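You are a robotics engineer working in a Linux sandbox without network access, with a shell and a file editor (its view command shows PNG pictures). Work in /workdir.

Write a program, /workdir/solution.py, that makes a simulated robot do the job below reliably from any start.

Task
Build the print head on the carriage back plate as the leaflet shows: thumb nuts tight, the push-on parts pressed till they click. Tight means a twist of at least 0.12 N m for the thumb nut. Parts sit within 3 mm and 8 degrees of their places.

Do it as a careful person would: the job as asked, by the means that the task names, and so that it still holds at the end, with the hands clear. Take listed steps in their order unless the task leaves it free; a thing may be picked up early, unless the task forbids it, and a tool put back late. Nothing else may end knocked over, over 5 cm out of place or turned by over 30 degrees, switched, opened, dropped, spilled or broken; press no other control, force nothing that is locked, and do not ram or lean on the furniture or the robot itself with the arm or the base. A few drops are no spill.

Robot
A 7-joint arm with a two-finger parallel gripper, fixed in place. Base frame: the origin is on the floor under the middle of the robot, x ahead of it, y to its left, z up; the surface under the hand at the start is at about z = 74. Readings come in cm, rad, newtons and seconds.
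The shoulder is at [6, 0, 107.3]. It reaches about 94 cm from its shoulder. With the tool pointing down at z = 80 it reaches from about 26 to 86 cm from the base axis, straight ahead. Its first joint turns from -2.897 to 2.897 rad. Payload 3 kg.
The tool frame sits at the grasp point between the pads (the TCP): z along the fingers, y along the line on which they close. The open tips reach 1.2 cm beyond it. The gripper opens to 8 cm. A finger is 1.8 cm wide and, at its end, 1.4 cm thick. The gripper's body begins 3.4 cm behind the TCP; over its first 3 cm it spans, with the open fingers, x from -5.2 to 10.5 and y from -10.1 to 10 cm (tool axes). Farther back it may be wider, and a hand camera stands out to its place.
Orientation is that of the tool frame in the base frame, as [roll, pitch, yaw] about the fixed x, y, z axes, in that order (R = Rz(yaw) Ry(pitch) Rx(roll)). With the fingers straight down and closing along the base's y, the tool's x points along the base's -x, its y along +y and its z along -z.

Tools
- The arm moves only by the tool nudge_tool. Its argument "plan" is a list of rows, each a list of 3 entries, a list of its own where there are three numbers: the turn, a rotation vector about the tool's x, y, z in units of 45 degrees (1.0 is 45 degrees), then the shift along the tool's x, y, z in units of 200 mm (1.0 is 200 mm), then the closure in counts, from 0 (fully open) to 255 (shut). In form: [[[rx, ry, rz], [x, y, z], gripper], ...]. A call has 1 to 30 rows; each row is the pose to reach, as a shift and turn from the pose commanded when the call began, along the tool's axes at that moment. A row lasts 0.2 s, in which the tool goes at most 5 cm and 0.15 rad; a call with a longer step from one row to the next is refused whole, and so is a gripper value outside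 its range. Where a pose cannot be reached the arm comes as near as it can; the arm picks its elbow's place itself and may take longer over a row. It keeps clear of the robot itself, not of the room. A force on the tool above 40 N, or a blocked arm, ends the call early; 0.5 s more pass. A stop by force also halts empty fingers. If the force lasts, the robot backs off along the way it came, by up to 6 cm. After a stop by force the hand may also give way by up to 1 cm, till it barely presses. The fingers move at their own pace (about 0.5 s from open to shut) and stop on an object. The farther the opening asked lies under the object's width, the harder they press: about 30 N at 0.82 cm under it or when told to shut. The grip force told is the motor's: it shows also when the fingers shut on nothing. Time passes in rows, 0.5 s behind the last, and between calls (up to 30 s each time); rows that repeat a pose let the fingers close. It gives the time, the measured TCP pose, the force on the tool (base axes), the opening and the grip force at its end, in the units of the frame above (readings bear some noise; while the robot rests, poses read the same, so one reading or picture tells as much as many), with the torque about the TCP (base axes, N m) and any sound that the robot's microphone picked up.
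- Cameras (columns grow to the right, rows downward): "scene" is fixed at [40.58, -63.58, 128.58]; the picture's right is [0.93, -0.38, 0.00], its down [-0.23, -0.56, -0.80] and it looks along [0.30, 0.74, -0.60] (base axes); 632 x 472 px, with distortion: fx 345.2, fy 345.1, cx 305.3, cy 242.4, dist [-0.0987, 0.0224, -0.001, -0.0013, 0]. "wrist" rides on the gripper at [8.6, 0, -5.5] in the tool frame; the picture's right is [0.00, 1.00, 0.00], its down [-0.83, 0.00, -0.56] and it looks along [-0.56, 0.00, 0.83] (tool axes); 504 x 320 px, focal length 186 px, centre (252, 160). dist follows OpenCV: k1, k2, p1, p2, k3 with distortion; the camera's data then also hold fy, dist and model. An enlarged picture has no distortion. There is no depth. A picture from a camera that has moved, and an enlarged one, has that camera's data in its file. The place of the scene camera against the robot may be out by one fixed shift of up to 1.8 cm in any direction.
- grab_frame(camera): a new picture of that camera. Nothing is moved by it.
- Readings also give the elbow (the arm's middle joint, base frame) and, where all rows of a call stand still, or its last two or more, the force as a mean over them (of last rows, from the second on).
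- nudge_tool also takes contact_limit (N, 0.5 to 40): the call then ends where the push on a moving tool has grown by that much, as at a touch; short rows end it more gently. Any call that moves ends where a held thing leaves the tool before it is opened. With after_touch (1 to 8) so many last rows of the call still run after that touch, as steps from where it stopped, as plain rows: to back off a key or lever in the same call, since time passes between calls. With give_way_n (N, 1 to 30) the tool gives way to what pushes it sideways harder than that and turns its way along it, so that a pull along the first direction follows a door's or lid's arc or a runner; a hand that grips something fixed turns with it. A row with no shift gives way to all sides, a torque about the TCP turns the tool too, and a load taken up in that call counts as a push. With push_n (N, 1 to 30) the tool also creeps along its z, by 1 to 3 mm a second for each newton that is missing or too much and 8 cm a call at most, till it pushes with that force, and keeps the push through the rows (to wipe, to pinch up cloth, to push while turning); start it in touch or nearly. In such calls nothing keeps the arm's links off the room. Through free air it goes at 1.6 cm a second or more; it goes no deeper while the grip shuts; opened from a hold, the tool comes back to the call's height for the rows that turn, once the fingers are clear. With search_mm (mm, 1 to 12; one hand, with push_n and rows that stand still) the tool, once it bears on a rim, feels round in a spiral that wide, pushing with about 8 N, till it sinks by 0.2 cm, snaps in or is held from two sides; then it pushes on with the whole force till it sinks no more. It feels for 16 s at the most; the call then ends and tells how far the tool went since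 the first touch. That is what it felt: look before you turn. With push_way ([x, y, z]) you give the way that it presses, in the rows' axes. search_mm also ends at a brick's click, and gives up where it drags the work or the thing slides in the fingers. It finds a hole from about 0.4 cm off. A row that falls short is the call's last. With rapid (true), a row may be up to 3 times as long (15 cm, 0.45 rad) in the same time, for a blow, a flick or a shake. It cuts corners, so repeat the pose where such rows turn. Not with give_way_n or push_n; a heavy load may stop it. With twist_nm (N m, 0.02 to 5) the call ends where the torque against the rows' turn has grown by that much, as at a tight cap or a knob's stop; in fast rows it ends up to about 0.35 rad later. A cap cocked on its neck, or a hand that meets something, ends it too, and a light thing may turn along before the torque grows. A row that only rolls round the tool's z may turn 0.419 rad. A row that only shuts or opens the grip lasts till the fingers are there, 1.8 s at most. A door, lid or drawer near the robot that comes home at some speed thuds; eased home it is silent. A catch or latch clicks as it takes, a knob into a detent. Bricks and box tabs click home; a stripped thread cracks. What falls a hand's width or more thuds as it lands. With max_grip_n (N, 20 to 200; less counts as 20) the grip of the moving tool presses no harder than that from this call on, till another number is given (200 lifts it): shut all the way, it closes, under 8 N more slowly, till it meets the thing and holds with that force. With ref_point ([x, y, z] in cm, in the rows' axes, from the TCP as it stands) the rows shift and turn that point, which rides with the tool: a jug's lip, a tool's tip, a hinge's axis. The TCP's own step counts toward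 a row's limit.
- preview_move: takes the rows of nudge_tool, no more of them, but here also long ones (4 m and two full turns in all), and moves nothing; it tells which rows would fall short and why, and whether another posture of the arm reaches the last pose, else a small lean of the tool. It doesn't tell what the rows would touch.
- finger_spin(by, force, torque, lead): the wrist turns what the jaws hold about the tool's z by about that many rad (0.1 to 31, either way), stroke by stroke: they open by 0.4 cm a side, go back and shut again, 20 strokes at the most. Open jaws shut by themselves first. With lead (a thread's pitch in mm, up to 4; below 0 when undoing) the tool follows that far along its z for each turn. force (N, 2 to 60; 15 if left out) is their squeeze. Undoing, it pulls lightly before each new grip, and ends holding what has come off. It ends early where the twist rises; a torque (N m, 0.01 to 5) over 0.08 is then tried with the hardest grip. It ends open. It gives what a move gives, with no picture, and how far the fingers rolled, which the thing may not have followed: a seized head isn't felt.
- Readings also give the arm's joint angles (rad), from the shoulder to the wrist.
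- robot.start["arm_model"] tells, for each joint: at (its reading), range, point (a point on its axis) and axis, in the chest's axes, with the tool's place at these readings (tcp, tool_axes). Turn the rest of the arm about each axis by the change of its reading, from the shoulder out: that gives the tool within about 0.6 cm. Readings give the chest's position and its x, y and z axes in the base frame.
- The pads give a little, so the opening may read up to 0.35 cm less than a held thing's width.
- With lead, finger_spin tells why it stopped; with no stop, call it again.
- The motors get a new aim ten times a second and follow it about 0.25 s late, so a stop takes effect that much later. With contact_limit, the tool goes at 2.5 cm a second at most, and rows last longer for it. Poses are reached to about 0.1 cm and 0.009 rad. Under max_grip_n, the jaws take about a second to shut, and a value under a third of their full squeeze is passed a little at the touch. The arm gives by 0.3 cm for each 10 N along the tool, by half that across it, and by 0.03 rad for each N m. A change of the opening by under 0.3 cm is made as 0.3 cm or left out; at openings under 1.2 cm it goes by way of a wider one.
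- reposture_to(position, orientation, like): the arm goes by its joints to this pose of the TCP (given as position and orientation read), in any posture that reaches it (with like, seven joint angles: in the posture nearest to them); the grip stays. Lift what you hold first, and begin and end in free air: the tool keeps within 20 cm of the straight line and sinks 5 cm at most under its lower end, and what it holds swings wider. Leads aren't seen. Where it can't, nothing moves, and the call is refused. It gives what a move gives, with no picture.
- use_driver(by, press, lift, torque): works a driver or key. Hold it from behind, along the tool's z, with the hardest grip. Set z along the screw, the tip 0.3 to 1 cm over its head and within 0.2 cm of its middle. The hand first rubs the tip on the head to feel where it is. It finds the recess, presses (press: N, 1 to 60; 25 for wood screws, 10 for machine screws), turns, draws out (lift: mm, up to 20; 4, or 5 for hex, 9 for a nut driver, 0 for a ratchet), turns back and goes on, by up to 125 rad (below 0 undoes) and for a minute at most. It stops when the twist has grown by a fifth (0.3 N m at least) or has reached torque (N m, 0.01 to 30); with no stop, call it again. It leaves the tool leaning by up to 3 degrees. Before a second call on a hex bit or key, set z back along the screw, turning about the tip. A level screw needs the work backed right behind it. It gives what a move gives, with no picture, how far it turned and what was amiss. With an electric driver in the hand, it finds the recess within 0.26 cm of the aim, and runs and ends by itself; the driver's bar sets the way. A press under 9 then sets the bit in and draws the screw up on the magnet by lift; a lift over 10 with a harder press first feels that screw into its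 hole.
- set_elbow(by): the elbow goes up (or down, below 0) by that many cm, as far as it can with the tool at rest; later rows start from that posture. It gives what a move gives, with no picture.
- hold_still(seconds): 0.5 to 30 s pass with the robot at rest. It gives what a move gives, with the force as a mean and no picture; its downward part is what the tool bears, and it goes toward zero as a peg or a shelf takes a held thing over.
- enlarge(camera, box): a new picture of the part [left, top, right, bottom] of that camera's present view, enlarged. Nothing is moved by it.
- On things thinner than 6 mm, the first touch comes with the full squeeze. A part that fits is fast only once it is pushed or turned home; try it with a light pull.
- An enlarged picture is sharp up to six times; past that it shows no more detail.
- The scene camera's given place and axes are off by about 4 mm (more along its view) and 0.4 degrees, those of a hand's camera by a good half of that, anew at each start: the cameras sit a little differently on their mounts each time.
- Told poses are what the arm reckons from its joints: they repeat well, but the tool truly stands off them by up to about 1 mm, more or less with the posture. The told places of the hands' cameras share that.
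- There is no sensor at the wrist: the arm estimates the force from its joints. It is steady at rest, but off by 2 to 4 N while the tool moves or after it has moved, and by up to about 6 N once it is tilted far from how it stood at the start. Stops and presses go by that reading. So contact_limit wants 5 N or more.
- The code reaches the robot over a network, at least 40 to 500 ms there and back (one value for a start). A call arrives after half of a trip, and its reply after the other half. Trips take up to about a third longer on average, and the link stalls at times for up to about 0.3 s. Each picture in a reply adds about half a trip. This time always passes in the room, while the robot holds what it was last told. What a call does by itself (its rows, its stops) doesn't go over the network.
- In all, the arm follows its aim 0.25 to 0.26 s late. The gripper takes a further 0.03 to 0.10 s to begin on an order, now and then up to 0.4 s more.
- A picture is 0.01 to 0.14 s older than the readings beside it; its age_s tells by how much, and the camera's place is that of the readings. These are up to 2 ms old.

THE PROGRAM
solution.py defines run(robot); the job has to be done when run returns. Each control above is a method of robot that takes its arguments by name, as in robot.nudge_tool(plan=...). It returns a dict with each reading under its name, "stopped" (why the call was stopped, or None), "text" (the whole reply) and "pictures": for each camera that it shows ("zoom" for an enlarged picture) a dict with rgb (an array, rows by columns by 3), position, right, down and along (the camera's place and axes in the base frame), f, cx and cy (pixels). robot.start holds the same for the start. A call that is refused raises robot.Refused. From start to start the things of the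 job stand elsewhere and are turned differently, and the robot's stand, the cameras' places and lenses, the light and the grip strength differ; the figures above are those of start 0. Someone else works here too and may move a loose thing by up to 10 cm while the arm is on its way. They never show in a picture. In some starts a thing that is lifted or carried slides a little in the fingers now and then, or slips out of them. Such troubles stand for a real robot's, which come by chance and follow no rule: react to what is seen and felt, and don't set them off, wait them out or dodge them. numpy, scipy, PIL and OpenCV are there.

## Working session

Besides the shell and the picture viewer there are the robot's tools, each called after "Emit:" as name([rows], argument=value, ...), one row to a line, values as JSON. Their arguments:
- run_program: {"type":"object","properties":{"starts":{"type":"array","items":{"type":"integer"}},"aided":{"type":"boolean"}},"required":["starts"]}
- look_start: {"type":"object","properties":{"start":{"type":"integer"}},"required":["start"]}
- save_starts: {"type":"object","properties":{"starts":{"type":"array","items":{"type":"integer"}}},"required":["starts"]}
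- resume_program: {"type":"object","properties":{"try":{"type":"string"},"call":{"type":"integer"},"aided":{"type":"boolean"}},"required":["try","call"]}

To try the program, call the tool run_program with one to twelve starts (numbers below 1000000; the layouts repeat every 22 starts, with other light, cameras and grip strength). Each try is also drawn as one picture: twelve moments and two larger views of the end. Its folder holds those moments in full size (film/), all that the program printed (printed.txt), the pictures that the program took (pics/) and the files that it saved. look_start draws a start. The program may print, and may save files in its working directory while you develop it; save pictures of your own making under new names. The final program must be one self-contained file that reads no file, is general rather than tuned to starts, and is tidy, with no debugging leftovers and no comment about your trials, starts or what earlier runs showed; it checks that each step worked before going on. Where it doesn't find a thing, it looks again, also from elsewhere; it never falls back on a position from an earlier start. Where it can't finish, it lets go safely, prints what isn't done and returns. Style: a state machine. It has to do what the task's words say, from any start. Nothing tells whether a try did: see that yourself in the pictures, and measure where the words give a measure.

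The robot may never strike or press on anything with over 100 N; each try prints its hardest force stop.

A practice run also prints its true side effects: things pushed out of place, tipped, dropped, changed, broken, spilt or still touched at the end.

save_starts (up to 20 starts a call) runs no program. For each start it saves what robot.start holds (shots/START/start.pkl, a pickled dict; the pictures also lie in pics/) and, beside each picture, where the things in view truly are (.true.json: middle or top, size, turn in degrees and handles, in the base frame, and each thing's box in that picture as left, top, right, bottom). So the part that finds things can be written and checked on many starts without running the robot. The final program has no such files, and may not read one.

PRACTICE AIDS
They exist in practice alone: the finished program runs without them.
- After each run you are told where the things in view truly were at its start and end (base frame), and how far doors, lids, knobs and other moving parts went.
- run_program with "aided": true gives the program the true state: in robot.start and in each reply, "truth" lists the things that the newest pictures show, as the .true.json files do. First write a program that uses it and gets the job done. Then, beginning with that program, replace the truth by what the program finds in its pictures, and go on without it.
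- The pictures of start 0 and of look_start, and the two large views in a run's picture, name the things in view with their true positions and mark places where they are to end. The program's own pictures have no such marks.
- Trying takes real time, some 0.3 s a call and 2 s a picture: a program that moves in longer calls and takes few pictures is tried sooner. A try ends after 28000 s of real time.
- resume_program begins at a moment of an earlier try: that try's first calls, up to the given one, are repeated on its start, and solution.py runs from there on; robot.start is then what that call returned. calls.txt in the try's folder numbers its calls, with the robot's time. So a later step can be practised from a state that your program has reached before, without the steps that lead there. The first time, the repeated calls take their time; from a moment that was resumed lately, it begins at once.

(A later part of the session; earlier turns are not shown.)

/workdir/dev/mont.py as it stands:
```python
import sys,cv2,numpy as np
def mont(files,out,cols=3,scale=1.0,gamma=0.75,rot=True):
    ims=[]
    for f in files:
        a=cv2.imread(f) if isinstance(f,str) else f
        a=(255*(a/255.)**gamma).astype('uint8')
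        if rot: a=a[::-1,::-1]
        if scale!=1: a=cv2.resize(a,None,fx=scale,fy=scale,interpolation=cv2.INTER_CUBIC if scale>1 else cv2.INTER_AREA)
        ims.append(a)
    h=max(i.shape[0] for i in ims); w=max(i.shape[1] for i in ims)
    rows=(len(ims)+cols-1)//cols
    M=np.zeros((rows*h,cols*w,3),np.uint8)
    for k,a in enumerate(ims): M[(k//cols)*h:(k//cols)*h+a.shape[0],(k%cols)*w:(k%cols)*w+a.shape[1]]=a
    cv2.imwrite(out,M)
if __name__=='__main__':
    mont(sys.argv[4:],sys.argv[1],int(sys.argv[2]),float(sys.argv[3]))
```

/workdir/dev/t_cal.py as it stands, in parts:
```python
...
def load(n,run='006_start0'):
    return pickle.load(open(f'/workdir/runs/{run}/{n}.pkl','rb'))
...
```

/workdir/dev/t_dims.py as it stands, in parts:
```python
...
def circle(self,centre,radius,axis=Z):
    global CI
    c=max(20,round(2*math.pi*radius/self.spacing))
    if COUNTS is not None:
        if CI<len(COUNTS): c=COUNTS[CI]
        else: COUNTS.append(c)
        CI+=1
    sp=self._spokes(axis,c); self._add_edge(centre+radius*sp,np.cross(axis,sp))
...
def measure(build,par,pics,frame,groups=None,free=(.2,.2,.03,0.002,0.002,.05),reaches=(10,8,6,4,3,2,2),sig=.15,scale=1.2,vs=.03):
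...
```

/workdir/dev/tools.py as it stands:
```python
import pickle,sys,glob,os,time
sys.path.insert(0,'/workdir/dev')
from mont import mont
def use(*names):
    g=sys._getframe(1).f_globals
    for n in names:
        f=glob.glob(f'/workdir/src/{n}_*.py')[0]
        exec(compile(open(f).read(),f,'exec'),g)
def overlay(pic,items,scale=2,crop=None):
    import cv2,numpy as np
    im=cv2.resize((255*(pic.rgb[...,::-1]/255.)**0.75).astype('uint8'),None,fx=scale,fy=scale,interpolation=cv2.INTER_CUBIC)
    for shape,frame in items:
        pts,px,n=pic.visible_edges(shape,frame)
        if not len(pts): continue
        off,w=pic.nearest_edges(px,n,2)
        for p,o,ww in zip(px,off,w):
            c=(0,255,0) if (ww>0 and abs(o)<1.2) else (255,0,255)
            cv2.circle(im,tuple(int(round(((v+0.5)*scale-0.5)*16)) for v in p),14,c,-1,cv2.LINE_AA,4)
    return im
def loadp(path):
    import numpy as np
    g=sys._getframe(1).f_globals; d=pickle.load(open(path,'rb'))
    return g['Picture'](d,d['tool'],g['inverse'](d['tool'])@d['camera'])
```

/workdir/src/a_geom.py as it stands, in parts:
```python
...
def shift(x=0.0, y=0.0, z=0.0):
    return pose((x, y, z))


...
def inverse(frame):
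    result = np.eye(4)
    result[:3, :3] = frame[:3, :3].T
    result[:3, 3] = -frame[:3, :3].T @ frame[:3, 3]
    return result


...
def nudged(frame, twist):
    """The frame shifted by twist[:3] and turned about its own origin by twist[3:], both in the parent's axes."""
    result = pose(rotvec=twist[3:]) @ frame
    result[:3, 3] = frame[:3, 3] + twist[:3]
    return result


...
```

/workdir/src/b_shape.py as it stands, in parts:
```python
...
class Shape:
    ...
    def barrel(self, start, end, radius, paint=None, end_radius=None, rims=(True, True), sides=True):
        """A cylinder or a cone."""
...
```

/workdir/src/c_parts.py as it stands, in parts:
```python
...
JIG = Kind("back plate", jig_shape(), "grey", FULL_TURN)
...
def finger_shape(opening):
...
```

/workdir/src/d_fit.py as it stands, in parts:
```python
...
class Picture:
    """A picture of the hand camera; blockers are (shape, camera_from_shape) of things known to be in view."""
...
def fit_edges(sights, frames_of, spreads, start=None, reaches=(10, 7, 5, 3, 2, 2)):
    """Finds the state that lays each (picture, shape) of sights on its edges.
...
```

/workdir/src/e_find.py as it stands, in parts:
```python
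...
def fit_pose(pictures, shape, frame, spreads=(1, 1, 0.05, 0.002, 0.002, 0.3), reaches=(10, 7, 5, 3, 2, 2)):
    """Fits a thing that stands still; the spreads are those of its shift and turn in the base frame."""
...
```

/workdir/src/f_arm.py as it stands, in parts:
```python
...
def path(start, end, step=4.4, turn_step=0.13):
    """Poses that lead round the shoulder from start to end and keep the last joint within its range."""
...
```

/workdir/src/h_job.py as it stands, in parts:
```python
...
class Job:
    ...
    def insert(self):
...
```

View /tmp/m.png

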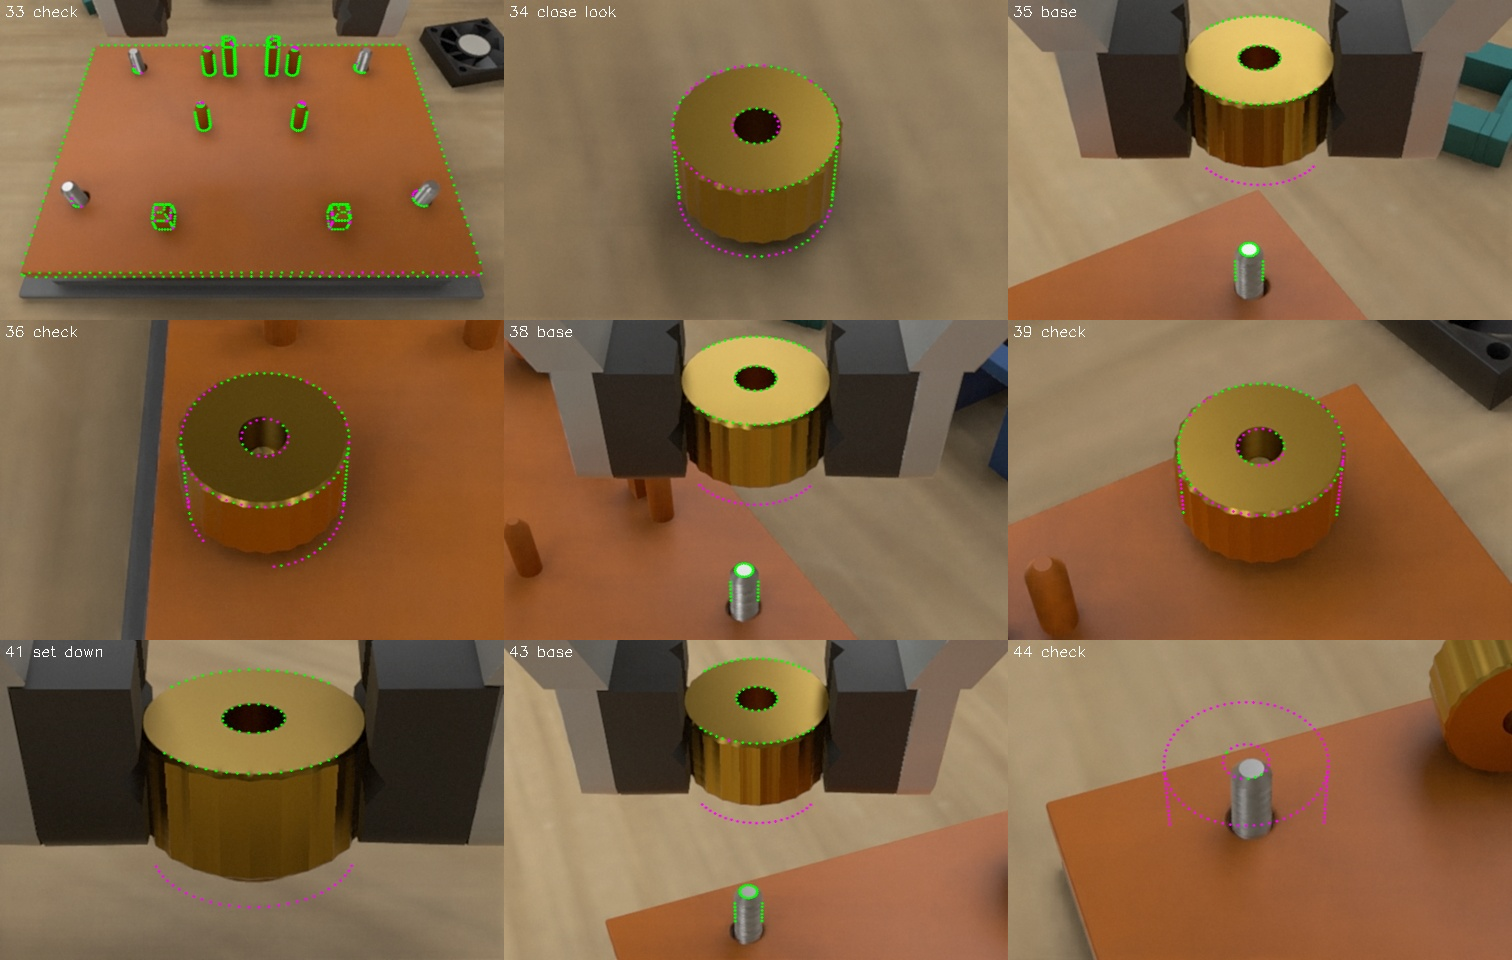

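View /tmp/m2.png

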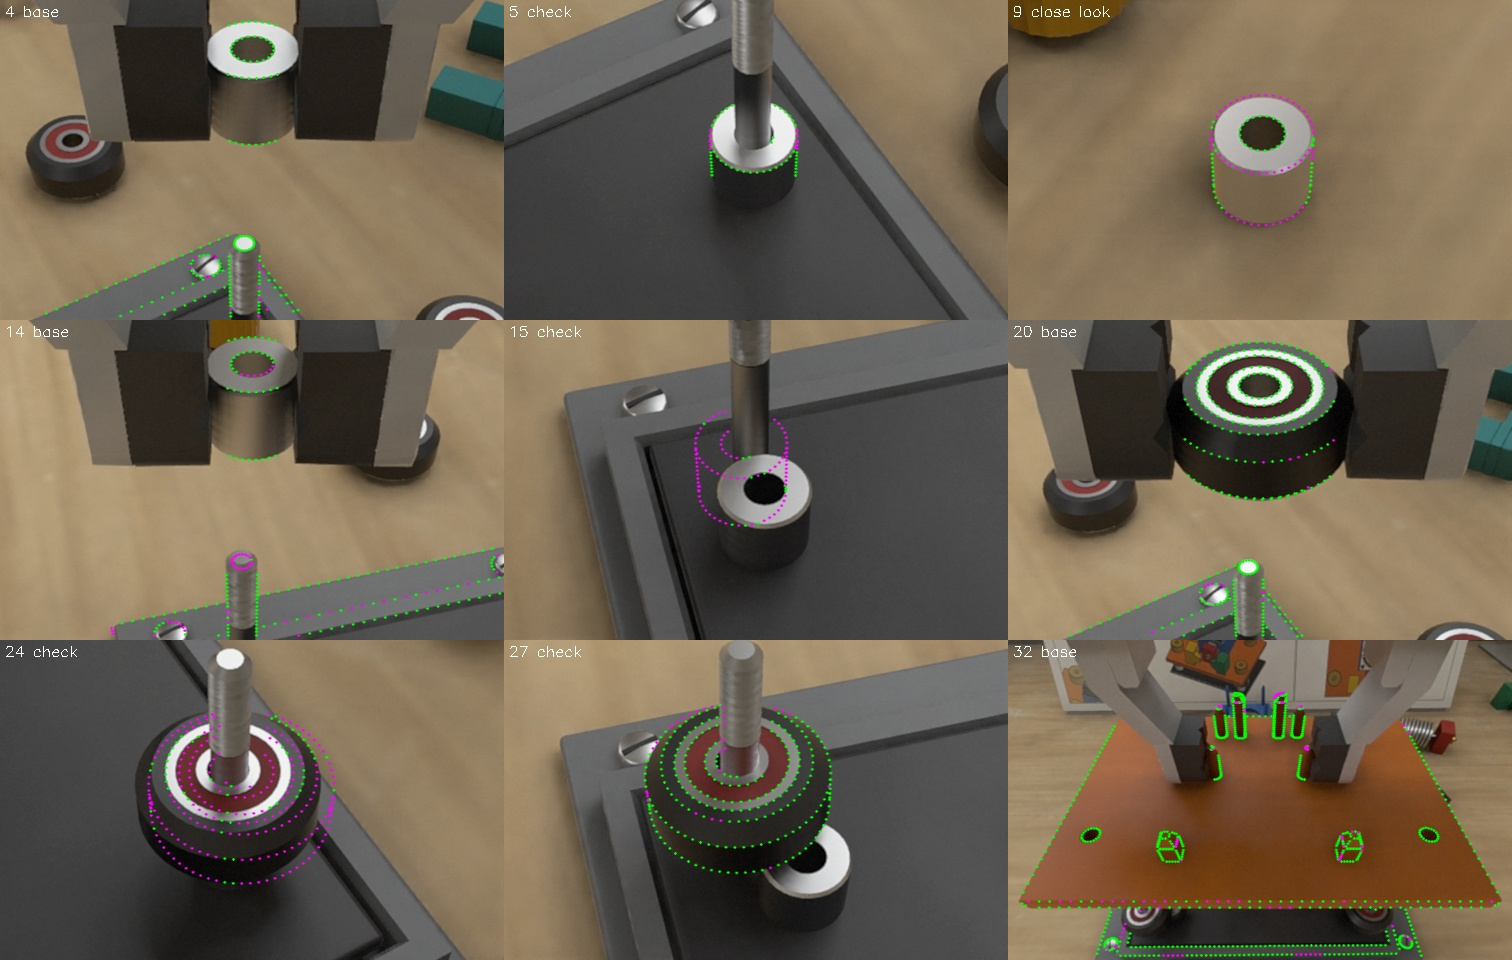

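```bash
cd /workdir
cat dev/t_dims.py | head -150
```

```text
from t_ortho import *
COUNTS=None;CI=0
def _along(self,start,end):
    global CI
    c=max(2,round(norm(np.subtract(end,start))/self.spacing))
    if COUNTS is not None:
        if CI<len(COUNTS): c=COUNTS[CI]
        else: COUNTS.append(c)
        CI+=1
    return np.linspace(start,end,c+2)[1:-1]
Shape._along=_along
def circle(self,centre,radius,axis=Z):
    global CI
    c=max(20,round(2*math.pi*radius/self.spacing))
    if COUNTS is not None:
        if CI<len(COUNTS): c=COUNTS[CI]
        else: COUNTS.append(c)
        CI+=1
    sp=self._spokes(axis,c); self._add_edge(centre+radius*sp,np.cross(axis,sp))
Shape.circle=circle
class NS(dict):
    __getattr__=dict.__getitem__
def measure(build,par,pics,frame,groups=None,free=(.2,.2,.03,0.002,0.002,.05),reaches=(10,8,6,4,3,2,2),sig=.15,scale=1.2,vs=.03):
    global COUNTS,CI
    names=[k for k in par if not k.startswith('_')]; n=len(names)
    groups=groups or list(range(len(pics))); ng=max(groups)+1
    s0=np.r_[[sig]*n,[max(v,1e-6) for v in free],[vs]*(3*ng)]; x=np.zeros(len(s0))
    def mk(x): return build(NS({**{k.lstrip('_'):v for k,v in par.items()},**{k:par[k]+x[i] for i,k in enumerate(names)}}))
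    def frs(x): return [inverse(shift(*x[n+6+3*g:n+9+3*g])@p.camera)@nudged(frame,x[n:n+6]) for p,g in zip(pics,groups)]
    def allpts(x):
        global CI
        CI=0; s=mk(x); return s,[s.edges_from(inverse(T)[:3,3])[0] for T in frs(x)]
    for reach in reaches:
        COUNTS=[]; s,P=allpts(x); keepC=COUNTS; COUNTS=None; ms=[]
        for p,T,Q in zip(pics,frs(x),P):
            pts,px,nr=p.visible_edges(s,T)
            from scipy.spatial import cKDTree
            dd,idx=cKDTree(Q).query(pts)
            off,w=p.nearest_edges(px,nr,reach); ms.append((idx,nr,(px*nr).sum(1)+off,w*(dd<1e-6)))
        COUNTS=keepC
        def res(x):
            _,P=allpts(x); return np.concatenate([(p.pixels(apply(T,Q[i]))*nr).sum(1)-g for p,T,Q,(i,nr,g,w) in zip(pics,frs(x),P,ms)])
        r=res(x); J=np.stack([res(x+d)-r for d in np.eye(len(x))*1e-4],1)/1e-4; w0=np.concatenate([m[3] for m in ms]); st=0*x
        for sc in(.7,.5,.35,.3):
            w=w0/(1+((r+J@st)/(sc*reach))**2)**2; N=J.T@(J*w[:,None])+np.diag(s0**-2); st=-np.linalg.solve(N,J.T@(w*r)+x/s0**2)
        x=x+st
    COUNTS=None; sd=np.sqrt(np.diag(np.linalg.inv(N)))
    print(' '.join(f'{k}={par[k]+x[i]:.3f}'+('?' if sd[i]>.025 else '') for i,k in enumerate(names)))
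    Fr=nudged(frame,x[n:n+6]); print('  frame',Fr[:3,3].round(3),round(math.degrees(yaw_of(Fr)),2),x[n+3:n+5].round(4),'view shifts',np.abs(x[n+6:]).max().round(3))
    s=mk(x); return [overlay(p,[(s,T)],scale) for p,T in zip(pics,frs(x))]
r7='007_start0'
def plate(p):
    s=Shape(.2); s.box(span(p.w),span(p.d),(p.z0,p.z1))
    s.spacing=.07
    for g in(-1,1):
        s.circle(np.array([g*p.ax,p.ay,p.z1]),p.hr); s.circle(np.array([g*p.bx,p.by,p.z1]),p.hr)
        for x,y,h in((p.cx,p.cy,p.ch),(p.sx,p.sy,p.sh)):
            s.barrel((g*x,y,p.z1),(g*x,y,p.z1+h-p.pt),p.pr,rims=(True,False)); s.barrel((g*x,y,p.z1+h-p.pt),(g*x,y,p.z1+h),p.pr,end_radius=p.ptr,rims=(False,True),sides=False)
        s.box(span(p.dr,g*p.dx),span(p.dr,p.dy),(p.z1,p.z1+p.dh-p.dt)); s.prism(rectangle(span(p.dr,g*p.dx),span(p.dr,p.dy),p.z1+p.dh-p.dt),rectangle(span(p.dtr,g*p.dx),span(p.dtr,p.dy),p.z1+p.dh))
        s.box((g*p.f0,g*p.f1),span(p.fd,p.fy),(p.z1,p.z1+p.fh-p.ft)); s.prism(rectangle((g*p.f0,g*p.f1),span(p.fd,p.fy),p.z1+p.fh-p.ft),rectangle((g*p.f2,g*p.f1),span(p.fd2,p.fy),p.z1+p.fh))
    return s
def jig(p):
    s=Shape(.25); s.box(span(p.w,p.jx),span(p.d,p.jy),(0,p.h0))
    s.box(span(p.ow,p.jx),span(p.od,p.jy),(p.h0,p.z1-.05),edges=False); s.outline(rectangle(span(p.ow,p.jx),span(p.od,p.jy),p.h1)); s.outline(rectangle(span(p.iw,p.jx),span(p.id,p.jy),p.h1))
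    s.spacing=.08
    for g in(-1,1):
        for x,y in((p.ax,p.ay),(p.bx,p.by)):
            s.barrel((g*x,y,p.z1),(g*x,y,p.zt),p.r0,rims=(True,False)); s.barrel((g*x,y,p.zt),(g*x,y,p.top-p.ch),p.r,rims=(True,False)); s.barrel((g*x,y,p.top-p.ch),(g*x,y,p.top),p.r,end_radius=p.rt,rims=(False,True),sides=False)
        for h in(-1,1): s.circle(np.array([g*p.sx+p.jx,p.jy+h*p.sy,p.sz]),p.sr)
    return s
if __name__=='__main__' and sys.argv[1]=='plate':
    ims=measure(plate,dict(_w=6.8,d=4.9,z0=.6,z1=1.0,ax=4.6,ay=3.55,bx=5.6,by=-2.45,hr=.29,cx=1.72,cy=3.4,ch=1.2,sx=1.75,sy=.55,sh=1.2,pt=.25,pr=.25,ptr=.11,dr=.3,dx=2.75,dy=-3.25,dh=1.0,dt=.3,dtr=.13,f0=.65,f1=1.05,f2=.8,fd=.26,fd2=.13,fy=3.4,fh=1.8,ft=.3),
       [pic(f'{n}{k}',M,r7) for n in('plate','peg0','peg2') for k in range(3)]+[pic('plate1',M),pic('plate2',M)],F(61.55,-7.8,74,-106.4),[0,1,2]*3+[3,4],free=(.2,.2,0,.002,.002,.05),reaches=(12,10,8,8,6,6,4,3,2,2))
    mont(ims[:9],'/workdir/pics/a.png',3,gamma=1)
if __name__=='__main__' and sys.argv[1]=='jig':
    ims=measure(jig,dict(w=8.8,d=5.2,jx=0,jy=.55,h0=.3,ow=7.37,od=4.77,iw=6.87,id=4.27,h1=1.05,_ax=4.6,_ay=3.55,bx=5.6,by=-2.45,z1=.9,zt=3.5,r0=.24,r=.25,top=5.0,ch=.2,rt=.17,sx=8.1,sy=4.0,sz=.45,sr=.35),
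       [pic(f'jig{k}',M,r7) for k in range(5)]+[pic(f'stud{j}{k}',M,r7) for j in(0,1) for k in range(3)]+[pic('jig1',M)],F(60.56,16.48,74,-89.92),free=(.2,.2,0,.002,.002,.05),reaches=(6,6,4,3,2,2),sig=.3)
    mont(ims,'/workdir/pics/b.png',4,gamma=1,scale=.8)

def hot(p):
    s=Shape(.08); z=p.z
    s.box(span(p.bw),(p.b0,p.b1),(0,p.bh))
    for k in range(11):
        y=p.f0+k*p.fp; s.barrel((0,y,z),(0,y+p.ft,z),p.fr,sides=False)
    s.barrel((0,p.c0,z),(0,p.c1,z),p.cr); s.barrel((0,p.c1,z),(0,p.c2,z),p.nr,rims=(False,False)); s.barrel((0,p.c2,z),(0,p.c3,z),p.cr)
    s.barrel((0,p.e0,z),(0,p.e1,z),p.er,sides=False)
    s.barrel((0,p.n0,z),(0,p.b0,z),p.nzr,rims=(True,False))
    return s
def clamp(p):
    s=Shape(.08)
    for g in(-1,1):
        s.box((g*p.i,g*p.w),span(p.t),(0,p.s1)); s.circle(np.array([g*p.hx,0,0]),p.hr)
    s.box(span(p.w),span(p.t),(p.s1,p.h)); s.box(span(p.i),span(p.rt),(p.s0,p.s1))
    return s
def duct(g):
  def f(p):
    s=Shape(.07); s.box(span(p.w),span(p.d),(0,p.h))
    s.prism([(g*p.w,y,z) for y,z in((p.y0,p.z0),(p.y1,p.z0),(p.y1,p.z1),(p.y0,p.z1))],[(g*p.tip,y,z) for y,z in((p.y2,p.z2),(p.y3,p.z2),(p.y3,p.z3),(p.y2,p.z3))])
    return s
  return f
def shroud(p):
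    s=Shape(.1); s.box(span(p.w),span(p.d),(p.z0,p.z1)); s.circle(np.array([0,p.oy,p.z1]),p.r)
    for g in(-1,1):
        s.box((g*p.i,g*p.w),span(p.d),(0,p.z0))
        for h in(-1,1):
            s.barrel((g*p.px,h*p.py,p.z1),(g*p.px,h*p.py,p.top-.2),p.pr,rims=(True,False)); s.circle(np.array([g*p.px,h*p.py,p.top]),p.pt)
    return s
def wheel(p):
    s=Shape(.07); s.barrel((0,0,p.a),(0,0,p.b),p.R); s.barrel((0,0,p.b),(0,0,p.h),p.R,end_radius=p.rt,rims=(False,True),sides=False)
    for r in(p.r0,p.r1,p.r2,p.r3): s.circle(Z*p.h,r)
    return s
def tube(p):
    s=Shape(.07); s.barrel((0,0,0),(0,0,p.h),p.R); s.circle(Z*p.h,p.r); return s
def fan(p):
    s=Shape(.1); s.box(span(p.w),span(p.w),(0,p.h)); s.circle(Z*p.sz,p.sr); s.circle(Z*p.h,p.o)
    for x in(-1,1):
        for y in(-1,1): s.circle(np.array([x*p.a,y*p.a,p.h]),p.hr)
    return s
def guard(p):
    s=Shape(.1); s.box(span(p.w),span(p.w),(0,p.h))
    for r in(p.r0,p.r1,p.r2,p.r3,p.r4): s.circle(Z*p.h,r)
    for x in(-1,1):
        for y in(-1,1): s.circle(np.array([x*p.a,y*p.a,p.h]),p.hr)
    return s
if __name__=='__main__' and sys.argv[1]=='rest':
    P=lambda n,r='006_start0':[pic(f'{n}{k}',M,r) for k in range(3)]
    fr=(.2,.2,0,.002,.002,.05); ims=[]
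    ims+=measure(hot,dict(z=1.1,bw=1.1,b0=-3.6,b1=-2.35,bh=2.2,f0=-1.75,fp=.34,ft=.11,fr=1.1,c0=2.05,c1=2.45,_c2=3.05,c3=3.45,cr=.8,nr=.6,e0=4.05,e1=4.2,er=.5,n0=-3.9,nzr=.38),P('hot'),F(76.75,2.03,74,-21),free=fr,reaches=(6,5,4,3,2,2),sig=.08)
    ims+=measure(clamp,dict(i=1.15,w=2.25,t=.5,s0=1.75,s1=2.05,h=2.56,rt=.25,hx=1.68,hr=.3),P('clamp'),F(75.45,26.75,74.5,32)@shift(.08,1.33)@turn(X,math.pi/2),free=fr)
    D=dict(w=.75,d=1.1,h=2.2,y0=-1.1,y1=.15,z0=.3,z1=1.9,tip=1.8,y2=-.95,y3=-.3,z2=.8,z3=1.3)
    ims+=measure(duct(1),D,P('yel',r7),F(76.05,-10.55,74,-17)@shift(-.45,.03),free=fr,reaches=(14,12,10,8,6,4,3,2,2))
    ims+=measure(shroud,dict(w=2.25,d=2.0,z0=2.7,z1=3.0,oy=0,r=1.2,i=1.2,px=1.6,py=1.6,top=4.55,pr=.16,pt=.08),P('shroud'),F(76.55,17.35,74,-87),free=fr,reaches=(14,12,10,8,6,4,3,2,2))
    mont(ims,'/workdir/pics/b.png',3,gamma=1); ims=[]
    ims+=measure(wheel,dict(a=.22,b=.78,h=1.0,R=1.2,rt=.97,r0=.26,r1=.4,r2=.66,r3=.8),P('wheel'),F(64,29.41,74,0),free=fr)
    ims+=measure(tube,dict(h=1.0,R=.6,r=.26),P('spacer'),F(50.24,25.6,74,0),free=fr)
    ims+=measure(tube,dict(h=1.3,R=1.0,r=.27),P('nut'),F(61.01,35.71,74,0),free=fr)
    ims+=measure(fan,dict(w=2,h=1.0,sz=1.0,sr=.8,o=1.8,a=1.6,hr=.2),P('fan'),F(69.14,4.11,74,12.2),free=fr)
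    ims+=measure(guard,dict(w=2,h=.8,r0=.75,r1=.93,r2=1.25,r3=1.43,r4=1.8,a=1.6,hr=.2),P('guard'),F(40.665,18.2,74,-84),free=fr)
    mont(ims,'/workdir/pics/c.png',3,gamma=1)
```

```bash
cd /workdir/runs/012_start0 && python3 - <<'E'
import sys,pickle,cv2,numpy as np; sys.path.insert(0,'/workdir/dev')
from mont import mont
ims=[pickle.load(open(f'n{i:03d}.pkl','rb'))['rgb'][...,::-1].copy() for i in (0,1,2,44)]
mont(ims,'/tmp/m.png',2,1.6,0.7,True)
E
```

```text
(no output)
```

View /tmp/m.png

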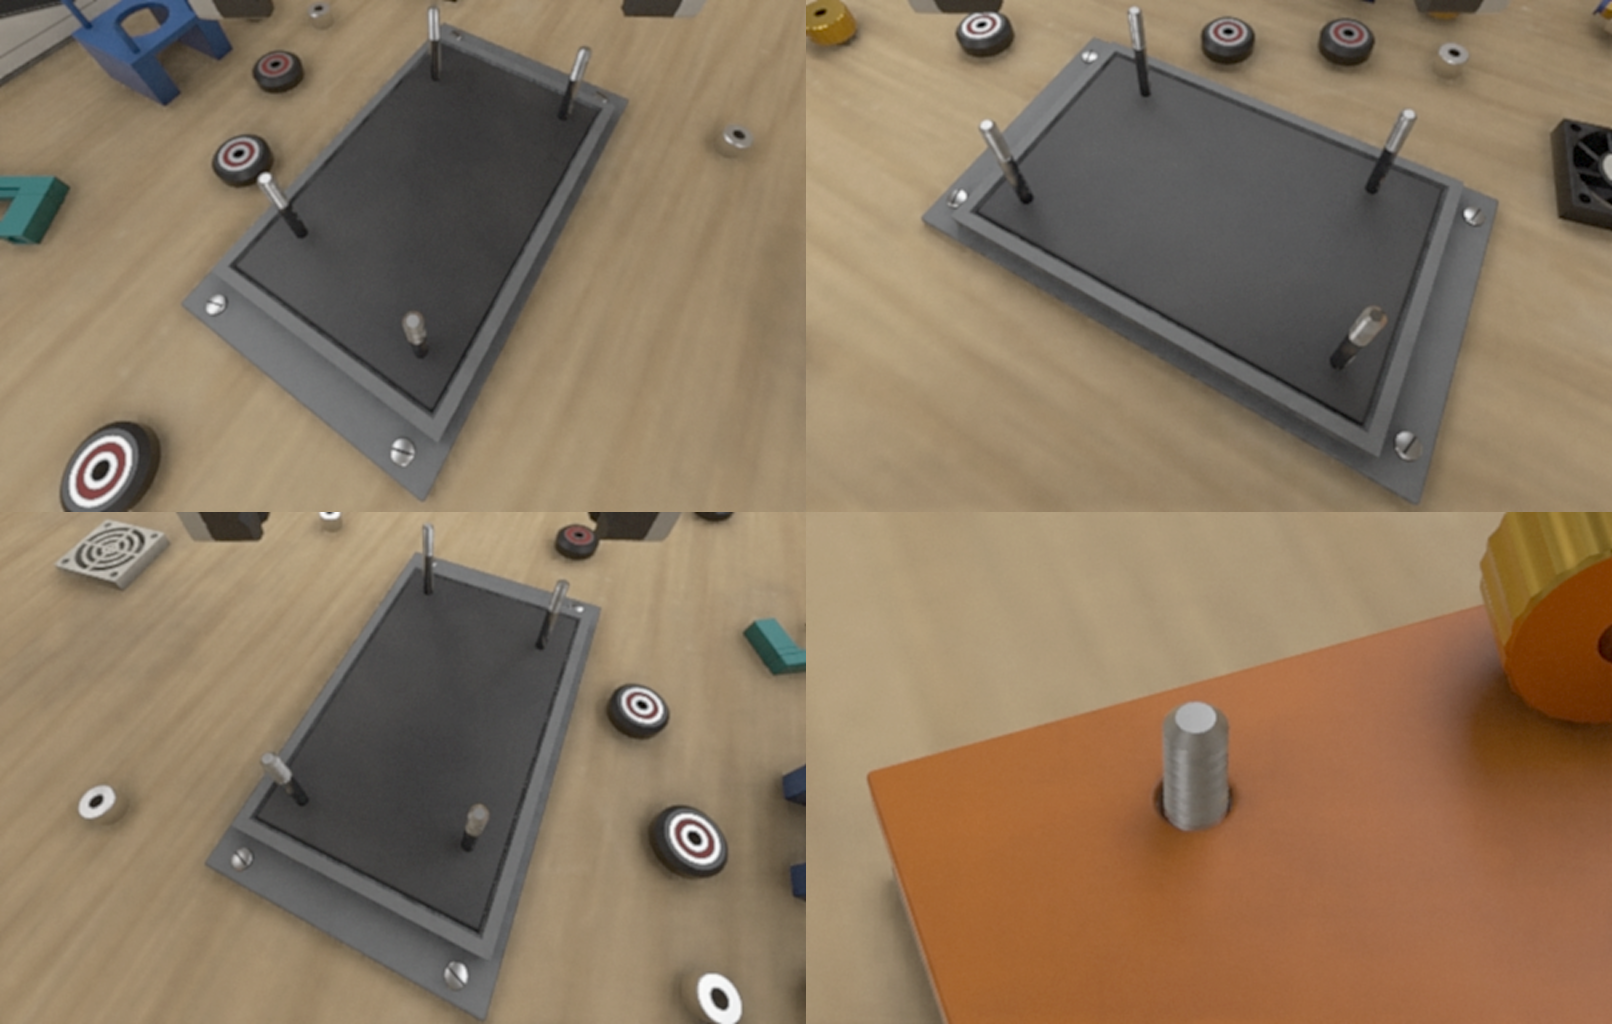

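```bash
cd /workdir && cat dev/t_ortho.py | head -20; cat > dev/t_bundle.py <<'E'
import sys; sys.path.insert(0,'/workdir/dev')
from tools import *
use('a','b','c','d','e')
R='/workdir/runs/012_start0/'
def L(i):
    d=pickle.load(open(R+f'n{i:03d}.pkl','rb')); p=Picture(d,d['tool'],inverse(d['tool'])@d['camera']); p.d=d
    p.blockers=[(finger_shape(d['opening']),inverse(p.camera)@p.tool)]; return p
if __name__=='__main__':
  pics=[L(i) for i in (0,1,2)]
  mount=inverse(pics[0].tool)@pics[0].camera; print(mount[:3,3])
  F=pics[0].d['things'][0][1]
  for sp_m,sp_r,sp_a in ((1e-4,1e-5,1e-4),(1e-4,1e-5,.05),(.3,1e-5,1e-4),(.3,.005,1e-4),(.3,.005,.03)):
    def frames(s): return [inverse(shift(*s[12+3*k:15+3*k])@p.tool@nudged(mount,s[6:12]))@nudged(F,s[:6]) for k,p in enumerate(pics)]
    fit=fit_edges([(p,JIG.shape) for p in pics],frames,[1,1,.3,.002,.002,.1]+[sp_m]*3+[sp_r]*3+[sp_a]*9,reaches=(6,5,4,3,2,2,2))
    np.set_printoptions(precision=3,suppress=True,linewidth=200)
    print(np.round(fit.shares,2),nudged(F,fit.state[:6])[:3,3],fit.state[3:6],'mount',fit.state[6:12],'arm',fit.state[12:])
  for p in pics:
    f=fit_pose([p],JIG.shape,F,(1,1,1,.02,.02,.1),(6,5,4,3,2,2,2)); print(f.share,f.state)
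  mont([overlay(p,[(JIG.shape,T)],1.6) for p,T in zip(pics,frames(fit.state))],'/tmp/m.png',2,1,1)
E
python3 dev/t_bundle.py
```

```text
from t_cal import *
M=np.load('/workdir/dev/mount0.npy')
def ortho(p,frame,xs,ys,res,step=1.0):
    gx,gy=np.meshgrid(np.arange(xs[0],xs[1],res),np.arange(ys[1],ys[0],-res))
    im=sample(p.rgb,p.project(apply(frame,np.stack([gx,gy,0*gx],-1))))[...,::-1]
    im=np.ascontiguousarray((255*(im/255.)**0.7).astype('uint8')); g=im.copy()
    for x in np.arange(math.ceil(xs[0]/step)*step,xs[1],step):
        u=int(round((x-xs[0])/res)); cv2.line(g,(u,0),(u,9999),(255,255,255) if abs(x)>1e-6 else (255,0,0),1); cv2.putText(im,f'{x:g}',(u+2,12),0,.4,(0,0,0)); cv2.putText(g,f'{x:g}',(u+2,12),0,.4,(0,0,0))
    for y in np.arange(math.ceil(ys[0]/step)*step,ys[1],step):
        v=int(round((ys[1]-y)/res)); cv2.line(g,(0,v),(9999,v),(255,255,255) if abs(y)>1e-6 else (255,0,0),1); cv2.putText(im,f'{y:g}',(2,v-2),0,.4,(0,0,0)); cv2.putText(g,f'{y:g}',(2,v-2),0,.4,(0,0,0))
    return cv2.addWeighted(im,.6,g,.4,0)
def F(x,y,z,d): return pose((x,y,z),Z*math.radians(d))
if __name__=='__main__':
    r7='007_start0'
    ims=[ortho(pic('plate1',M,r7),F(61.55,-7.85,74.6,-106),(-9,9),(-6,6),.02),
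     ortho(pic('jig2',M,r7),F(60.5,16.5,74.7,-90),(-10,10),(-6.5,6.5),.0222),
     ortho(pic('hot0',M),F(76.75,2.05,75.1,-21+90),(-4.5,4.5),(-3,3),.01,.5),
     ortho(pic('clamp2',M),F(75.45,26.75,75.0,32),(-3,3),(-2,2),.00667,.5),
     ortho(pic('yel0',M,r7),F(76.05,-10.55,76.2,-17),(-3,3),(-2,2),.00667,.5),
     ortho(pic('guard1',M),F(40.665,18.2,74.77,-84),(-3,3),(-2,2),.00667,.5)]
[ 8.58911416  0.03602071 -5.49656436]
[0.6  0.6  0.76] [60.603 16.447 73.922] [ 0.001 -0.001  0.   ] mount [-0. -0.  0.  0. -0.  0.] arm [-0. -0. -0.  0. -0.  0. -0.  0. -0.]
[0.84 0.89 0.83] [60.579 16.495 74.   ] [-0.001  0.    -0.001] mount [-0. -0.  0.  0. -0.  0.] arm [-0.019 -0.134 -0.023  0.07   0.026 -0.004 -0.051  0.108  0.024]
[0.83 0.9  0.82] [60.628 16.497 74.   ] [-0.002  0.    -0.001] mount [-0.122 -0.042  0.012  0.    -0.    -0.   ] arm [-0. -0. -0. -0.  0. -0.  0. -0.  0.]
[0.83 0.9  0.82] [60.629 16.495 74.004] [-0.002 -0.    -0.001] mount [-0.099 -0.006  0.023  0.002 -0.002 -0.   ] arm [-0. -0. -0. -0.  0. -0.  0. -0.  0.]
[0.84 0.89 0.82] [60.627 16.498 73.969] [-0.002 -0.    -0.001] mount [-0.105 -0.003  0.045  0.002 -0.001 -0.   ] arm [-0.001 -0.007 -0.013 -0.005  0.009 -0.004  0.007 -0.002  0.016]
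0.8329026701119724 [-0.003  0.189  0.104  0.001 -0.003 -0.   ]
0.8918677390527256 [-0.095  0.022  0.086 -0.001 -0.001 -0.001]
0.8219557195571956 [ 0.027 -0.078  0.062 -0.005  0.005 -0.002]
```

```bash
cd /workdir && cat dev/t_cal.py dev/t_fin2.py dev/t_cal2.py; python3 -c "
import numpy as np
np.set_printoptions(precision=4,suppress=True); print(np.load('dev/mount0.npy'))
import pickle
d=pickle.load(open('runs/012_start0/n000.pkl','rb')); print(np.linalg.inv(d['tool'])@d['camera'])
"; ls runs/011_start1 runs/012_start0/pics | head -40
```

```text
from tools import *
use('a','b','d')
def load(n,run='006_start0'):
    return pickle.load(open(f'/workdir/runs/{run}/{n}.pkl','rb'))
st=pickle.load(open('/workdir/shots/0/start.pkl','rb'))
T0=pose(st['position']); T0[:3,:3]=Rotation.from_euler('xyz',st['orientation']).as_matrix()
told=inverse(T0)@camera_pose(st['pictures']['wrist'])
def pic(n,mount=told,run='006_start0'):
    d=load(n,run); return Picture(d,camera_pose(d)@inverse(told),mount)
def rings(rs,z):
    s=Shape()
    for r in rs: s.circle(Z*z,r)
    return s
def sq(h,holes,z):
    s=Shape(); s.outline(rectangle(span(2),span(2),z))
    for x in(-1.6,1.6):
        for y in(-1.6,1.6): s.circle(np.array([x,y,z]),holes)
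    return s
if __name__=='__main__':
    fan=sq(1,0.2,1.0); fan.circle(Z*1.0,0.8)
    things=dict(wheel=(rings([.26,.4,.66,.8],1.0),[63.9+.1,29.5-.1,74],0),nut=(rings([.28,1.0],1.25),[61.05,35.7,74],0),spacer=(rings([.26,.58],1.0),[50.25,25.6,74],0),
       guard=(sq(.8,.2,.8),[40.7,18.15,74],-84),fan=(fan,[69.1,4.0,74],12))
    sights=[];idx=[]
    for i,(n,(s,P,yaw)) in enumerate(things.items()):
        for k in range(3): sights.append((pic(f'{n}{k}'),s)); idx.append(i)
    F=[pose(P,Z*math.radians(y)) for s,P,y in things.values()]
    def fr(x):
        m=nudged(told,x[:6])
        return [inverse(p.tool@m)@nudged(F[i],np.r_[x[6+4*i:9+4*i],0,0,x[9+4*i]]) for (p,s),i in zip(sights,idx)]
    f=fit_edges(sights,fr,[.2,.2,.05,.005,.005,.005]+[.3,.3,.2,.1]*5,reaches=(12,10,7,5,3,2,2))
    print(f.state[:6].round(4),f.spread[:6].round(4)); print(f.state[6:].reshape(-1,4).round(3)); print(np.round(f.shares,2))
    print(nudged(told,f.state[:6]))
    np.save('/workdir/dev/mount0.npy',nudged(told,f.state[:6]))
    mont([overlay(p,[(s,T)],1.2) for (p,s),T in zip(sights,fr(f.state))],'/workdir/pics/a.png',3,gamma=1)
import sys; sys.argv=['x','none']
from t_dims import *
M2=np.load('mount0b.npy')
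def finger(p,w):
    s=Shape(.06)
    for g in(-1,1):
        y=lambda v:g*(w/2+v)+p.oy
        s.line((p.xf,y(.1),p.z0),(p.xf,y(.75),p.z0))      # top front edge
        s.line((p.xf,y(.25),p.z1),(p.xf,y(.8),p.z1))   # tip edge
        s.line((p.xb,y(.0),p.z0),(p.xb,y(.6),p.z0))  # top back edge
        s.line((p.xf,y(p.c0),p.z0+.05),(p.xf,y(p.c1),p.z1-.1))
        s.line((p.xf,y(p.d0),p.z0+.05),(p.xf,y(p.d1),p.z1-.15))
    return s
names=[f'fin{k}{j}' for k in range(4) for j in range(2)]
P=[pic(n,M2,r7) for n in names]; W=[load(n,r7)['width'] for n in names]
par=dict(xf=.78,xb=-.95,z0=-.57,z1=.96,c0=.95,c1=.95,d0=1.43,d1=1.43,oy=-.05); keys=list(par); x=np.array(list(par.values()))
import t_dims
C=inverse(M2)
for reach in(10,8,6,4,3,2,2):
    ms=[];
    t_dims.COUNTS=None
    def pts(x):
        out=[]
        for w in W:
            t_dims.CI=0; out.append(finger(NS(zip(keys,x)),w))
        return out
    t_dims.COUNTS=[]; S=pts(x)
    for p,s in zip(P,S):
        px=p.pixels(apply(C,s.points)); al=p.pixels(apply(C,s.points+.01*s.tangents))-px; nr=unit(al)[:,::-1]*(1,-1)
        off,w=p.nearest_edges(px,nr,reach); ms.append((nr,(px*nr).sum(1)+off,w*p.inside(px,3)))
    res=lambda x:np.concatenate([(p.pixels(apply(C,s.points))*nr).sum(1)-g for p,s,(nr,g,w) in zip(P,pts(x),ms)])
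    r=res(x); J=np.stack([res(x+d)-r for d in np.eye(len(x))*1e-4],1)/1e-4; w=np.concatenate([m[2] for m in ms])/(1+(r/(.5*reach))**2)**2
    N=J.T@(J*w[:,None])+np.eye(len(x))*10; x=x-np.linalg.solve(N,J.T@(w*r))
print(dict(zip(keys,x.round(3))),np.sqrt(np.diag(np.linalg.inv(N))).round(3))
mont([overlay(p,[(s,C)],.8) for p,s in zip(P,pts(x))],'/workdir/pics/a.png',4,gamma=1)
from tools import *
use('a','b','c','d','e','f')
ims=[]
for k in (4,6,10,18,9,14,1,3):
    P=[loadp(f'/workdir/runs/011_start{k}/cal{j}.pkl') for j in(0,1)]; told=inverse(P[0].tool)@P[0].camera
    F=finger_shape(8.0); fr=lambda s:[inverse(nudged(told,s))]*2
    t=time.time(); off=lattice(.08,(.8,.8,.8)); sc=sum(p.match(F,inverse(told),-off@told[:3,:3],.05) for p in P)
    b=fit_edges([(p,F) for p in P],fr,[.3]*3+[.003]*3,(*off[sc.argmax()],0,0,0),(7,5,3,2,2))
    print(k,pickle.load(open(f'/workdir/shots/{k}/start.pkl','rb'))['gripper_width'],told[:3,3].round(2),b.state.round(3),nudged(told,b.state)[:3,3].round(2),round(b.share,2),sc.max().round(2),round(time.time()-t,2))
    ims+=[overlay(p,[(F,fr(b.state)[0])],.9) for p in P]
mont(ims[:8],'/workdir/pics/a.png',4,gamma=1)
[[-0.0005 -0.8273 -0.5618  8.4751]
 [ 1.     -0.0011  0.0007 -0.0233]
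 [-0.0012 -0.5618  0.8273 -5.5202]
 [ 0.      0.      0.      1.    ]]
[[-0.0006 -0.8268 -0.5625  8.5891]
 [ 1.     -0.0011  0.0006  0.036 ]
 [-0.0011 -0.5625  0.8268 -5.4966]
 [ 0.      0.      0.      1.    ]]
runs/011_start1:
cal0.pkl
cal1.pkl
calls.txt
film
film.png
jig.pkl
pics
printed.txt
solution.py
tile0.pkl
tile1.pkl
tile2.pkl
tile3.pkl
tile4.pkl
tile5.pkl
tile6.pkl
tile7.pkl
tile8.pkl

runs/012_start0/pics:
000_scene.json
000_scene.png
000_wrist.json
000_wrist.png
002_zoom.json
002_zoom.png
003_zoom.json
003_zoom.png
004_wrist.json
004_wrist.png
005_zoom.json
005_zoom.png
008_zoom.json
008_zoom.png
010_zoom.json
010_zoom.png
012_zoom.json
012_zoom.png
015_zoom.json
```

```bash
cd /workdir/dev && sed -i 's/self._spokes/self.spokes/' t_dims.py && cat > t_dims2.py <<'E'
import sys; sys.argv=['x','none']
from t_dims import *
R='/workdir/runs/012_start0/'
def L(i):
    d=pickle.load(open(R+f'n{i:03d}.pkl','rb')); m=nudged(inverse(d['tool'])@d['camera'],np.array([-.11,-.02,.018,.001,-.001,0]))
    p=Picture(d,d['tool'],m); p.d=d; return p
def tube(p):
    s=Shape(.05); s.barrel((0,0,.05),(0,0,p.h-.05),p.R,rims=(False,False)); s.circle(Z*p.h,p.r); s.circle(Z*p.h,p.rt); s.circle(Z*p.zb,p.rb); return s
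def nut(p):
    s=Shape(.05); s.barrel((0,0,p.z0+.05),(0,0,p.h-.05),p.R,rims=(False,False)); s.circle(Z*p.h,p.r); s.circle(Z*p.h,p.rt); s.circle(Z*p.z0,p.rb); return s
ims=[]
for i in (3,6,9,16):
    p=L(i); f=p.d['things'][0][1].copy(); f[2,3]=74; f[:3,:3]=np.eye(3); f[:2,3]+= (p.tool[:3,:3]@np.array([-.11,-.02,0]))[:2]
    ims+=measure(tube,dict(_h=1.0,R=.6,r=.26,rt=.57,_zb=0.02,rb=.6),[p],f,free=(.2,.2,0,0,0,0),vs=1e-4,reaches=(6,5,4,3,2,2),scale=1)
for i in (34,37,40,42):
    p=L(i); f=p.d['things'][0][1].copy(); f[2,3]=74; f[:3,:3]=np.eye(3); f[:2,3]+= (p.tool[:3,:3]@np.array([-.11,-.02,0]))[:2]
    ims+=measure(nut,dict(_h=1.3,R=1.0,r=.27,rt=.96,z0=0.3,_rb=.98),[p],f,free=(.2,.2,0,0,0,0),vs=1e-4,reaches=(8,6,5,4,3,2,2),scale=1)
for i in (19,22,25,28):
    p=L(i); f=p.d['things'][0][1].copy(); f[2,3]=74; f[:3,:3]=np.eye(3); f[:2,3]+= (p.tool[:3,:3]@np.array([-.11,-.02,0]))[:2]
    ims+=measure(wheel,dict(a=.22,b=.78,_h=1.0,R=1.2,rt=.97,r0=.265,r1=.41,r2=.667,r3=.8),[p],f,free=(.2,.2,0,0,0,0),vs=1e-4,reaches=(8,6,5,4,3,2,2),scale=1)
mont(ims,'/tmp/m.png',4,gamma=1,scale=.9)
E
python3 t_dims2.py
```

```text
R=0.601 r=0.263 rt=0.561 rb=0.587
  frame [51.256  7.81  74.   ] 0.0 [0. 0.] view shifts 0.0
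R=0.600 r=0.263 rt=0.563 rb=0.591
  frame [65.142 37.331 74.   ] 0.0 [ 0. -0.] view shifts 0.0
R=0.600 r=0.264 rt=0.559 rb=0.588
  frame [50.231 25.591 74.   ] 0.0 [0. 0.] view shifts 0.0
R=0.599 r=0.263 rt=0.562 rb=0.587
  frame [72.109 10.966 74.   ] 0.0 [0. 0.] view shifts 0.0
R=1.006 r=0.274 rt=0.955 z0=0.311
  frame [61.023 35.737 74.   ] -0.0 [0. 0.] view shifts 0.0
R=1.006 r=0.276 rt=0.958 z0=0.303
  frame [46.204 27.057 74.   ] -0.0 [-0.  0.] view shifts 0.0
R=1.000 r=0.272 rt=0.955 z0=0.320
  frame [74.202 42.376 74.   ] -0.0 [0. 0.] view shifts 0.0
R=1.004 r=0.276 rt=0.955 z0=0.309
  frame [54.526 34.517 74.   ] -0.0 [-0. -0.] view shifts 0.0
a=0.205 b=0.765 R=1.194 rt=0.969 r0=0.264 r1=0.408 r2=0.665 r3=0.794
  frame [70.878 36.181 74.   ] -0.0 [-0.  0.] view shifts 0.0
a=0.211 b=0.767 R=1.192 rt=0.968 r0=0.262 r1=0.409 r2=0.662 r3=0.793
  frame [63.972 29.42  74.   ] -0.0 [-0. -0.] view shifts 0.0
a=0.210 b=0.765 R=1.192 rt=0.967 r0=0.265 r1=0.407 r2=0.665 r3=0.793
  frame [71.112 15.281 74.   ] -0.0 [-0.  0.] view shifts 0.0
a=0.212 b=0.766 R=1.192 rt=0.967 r0=0.263 r1=0.408 r2=0.664 r3=0.793
  frame [68.713 19.862 74.   ] -0.0 [-0. -0.] view shifts 0.0
```

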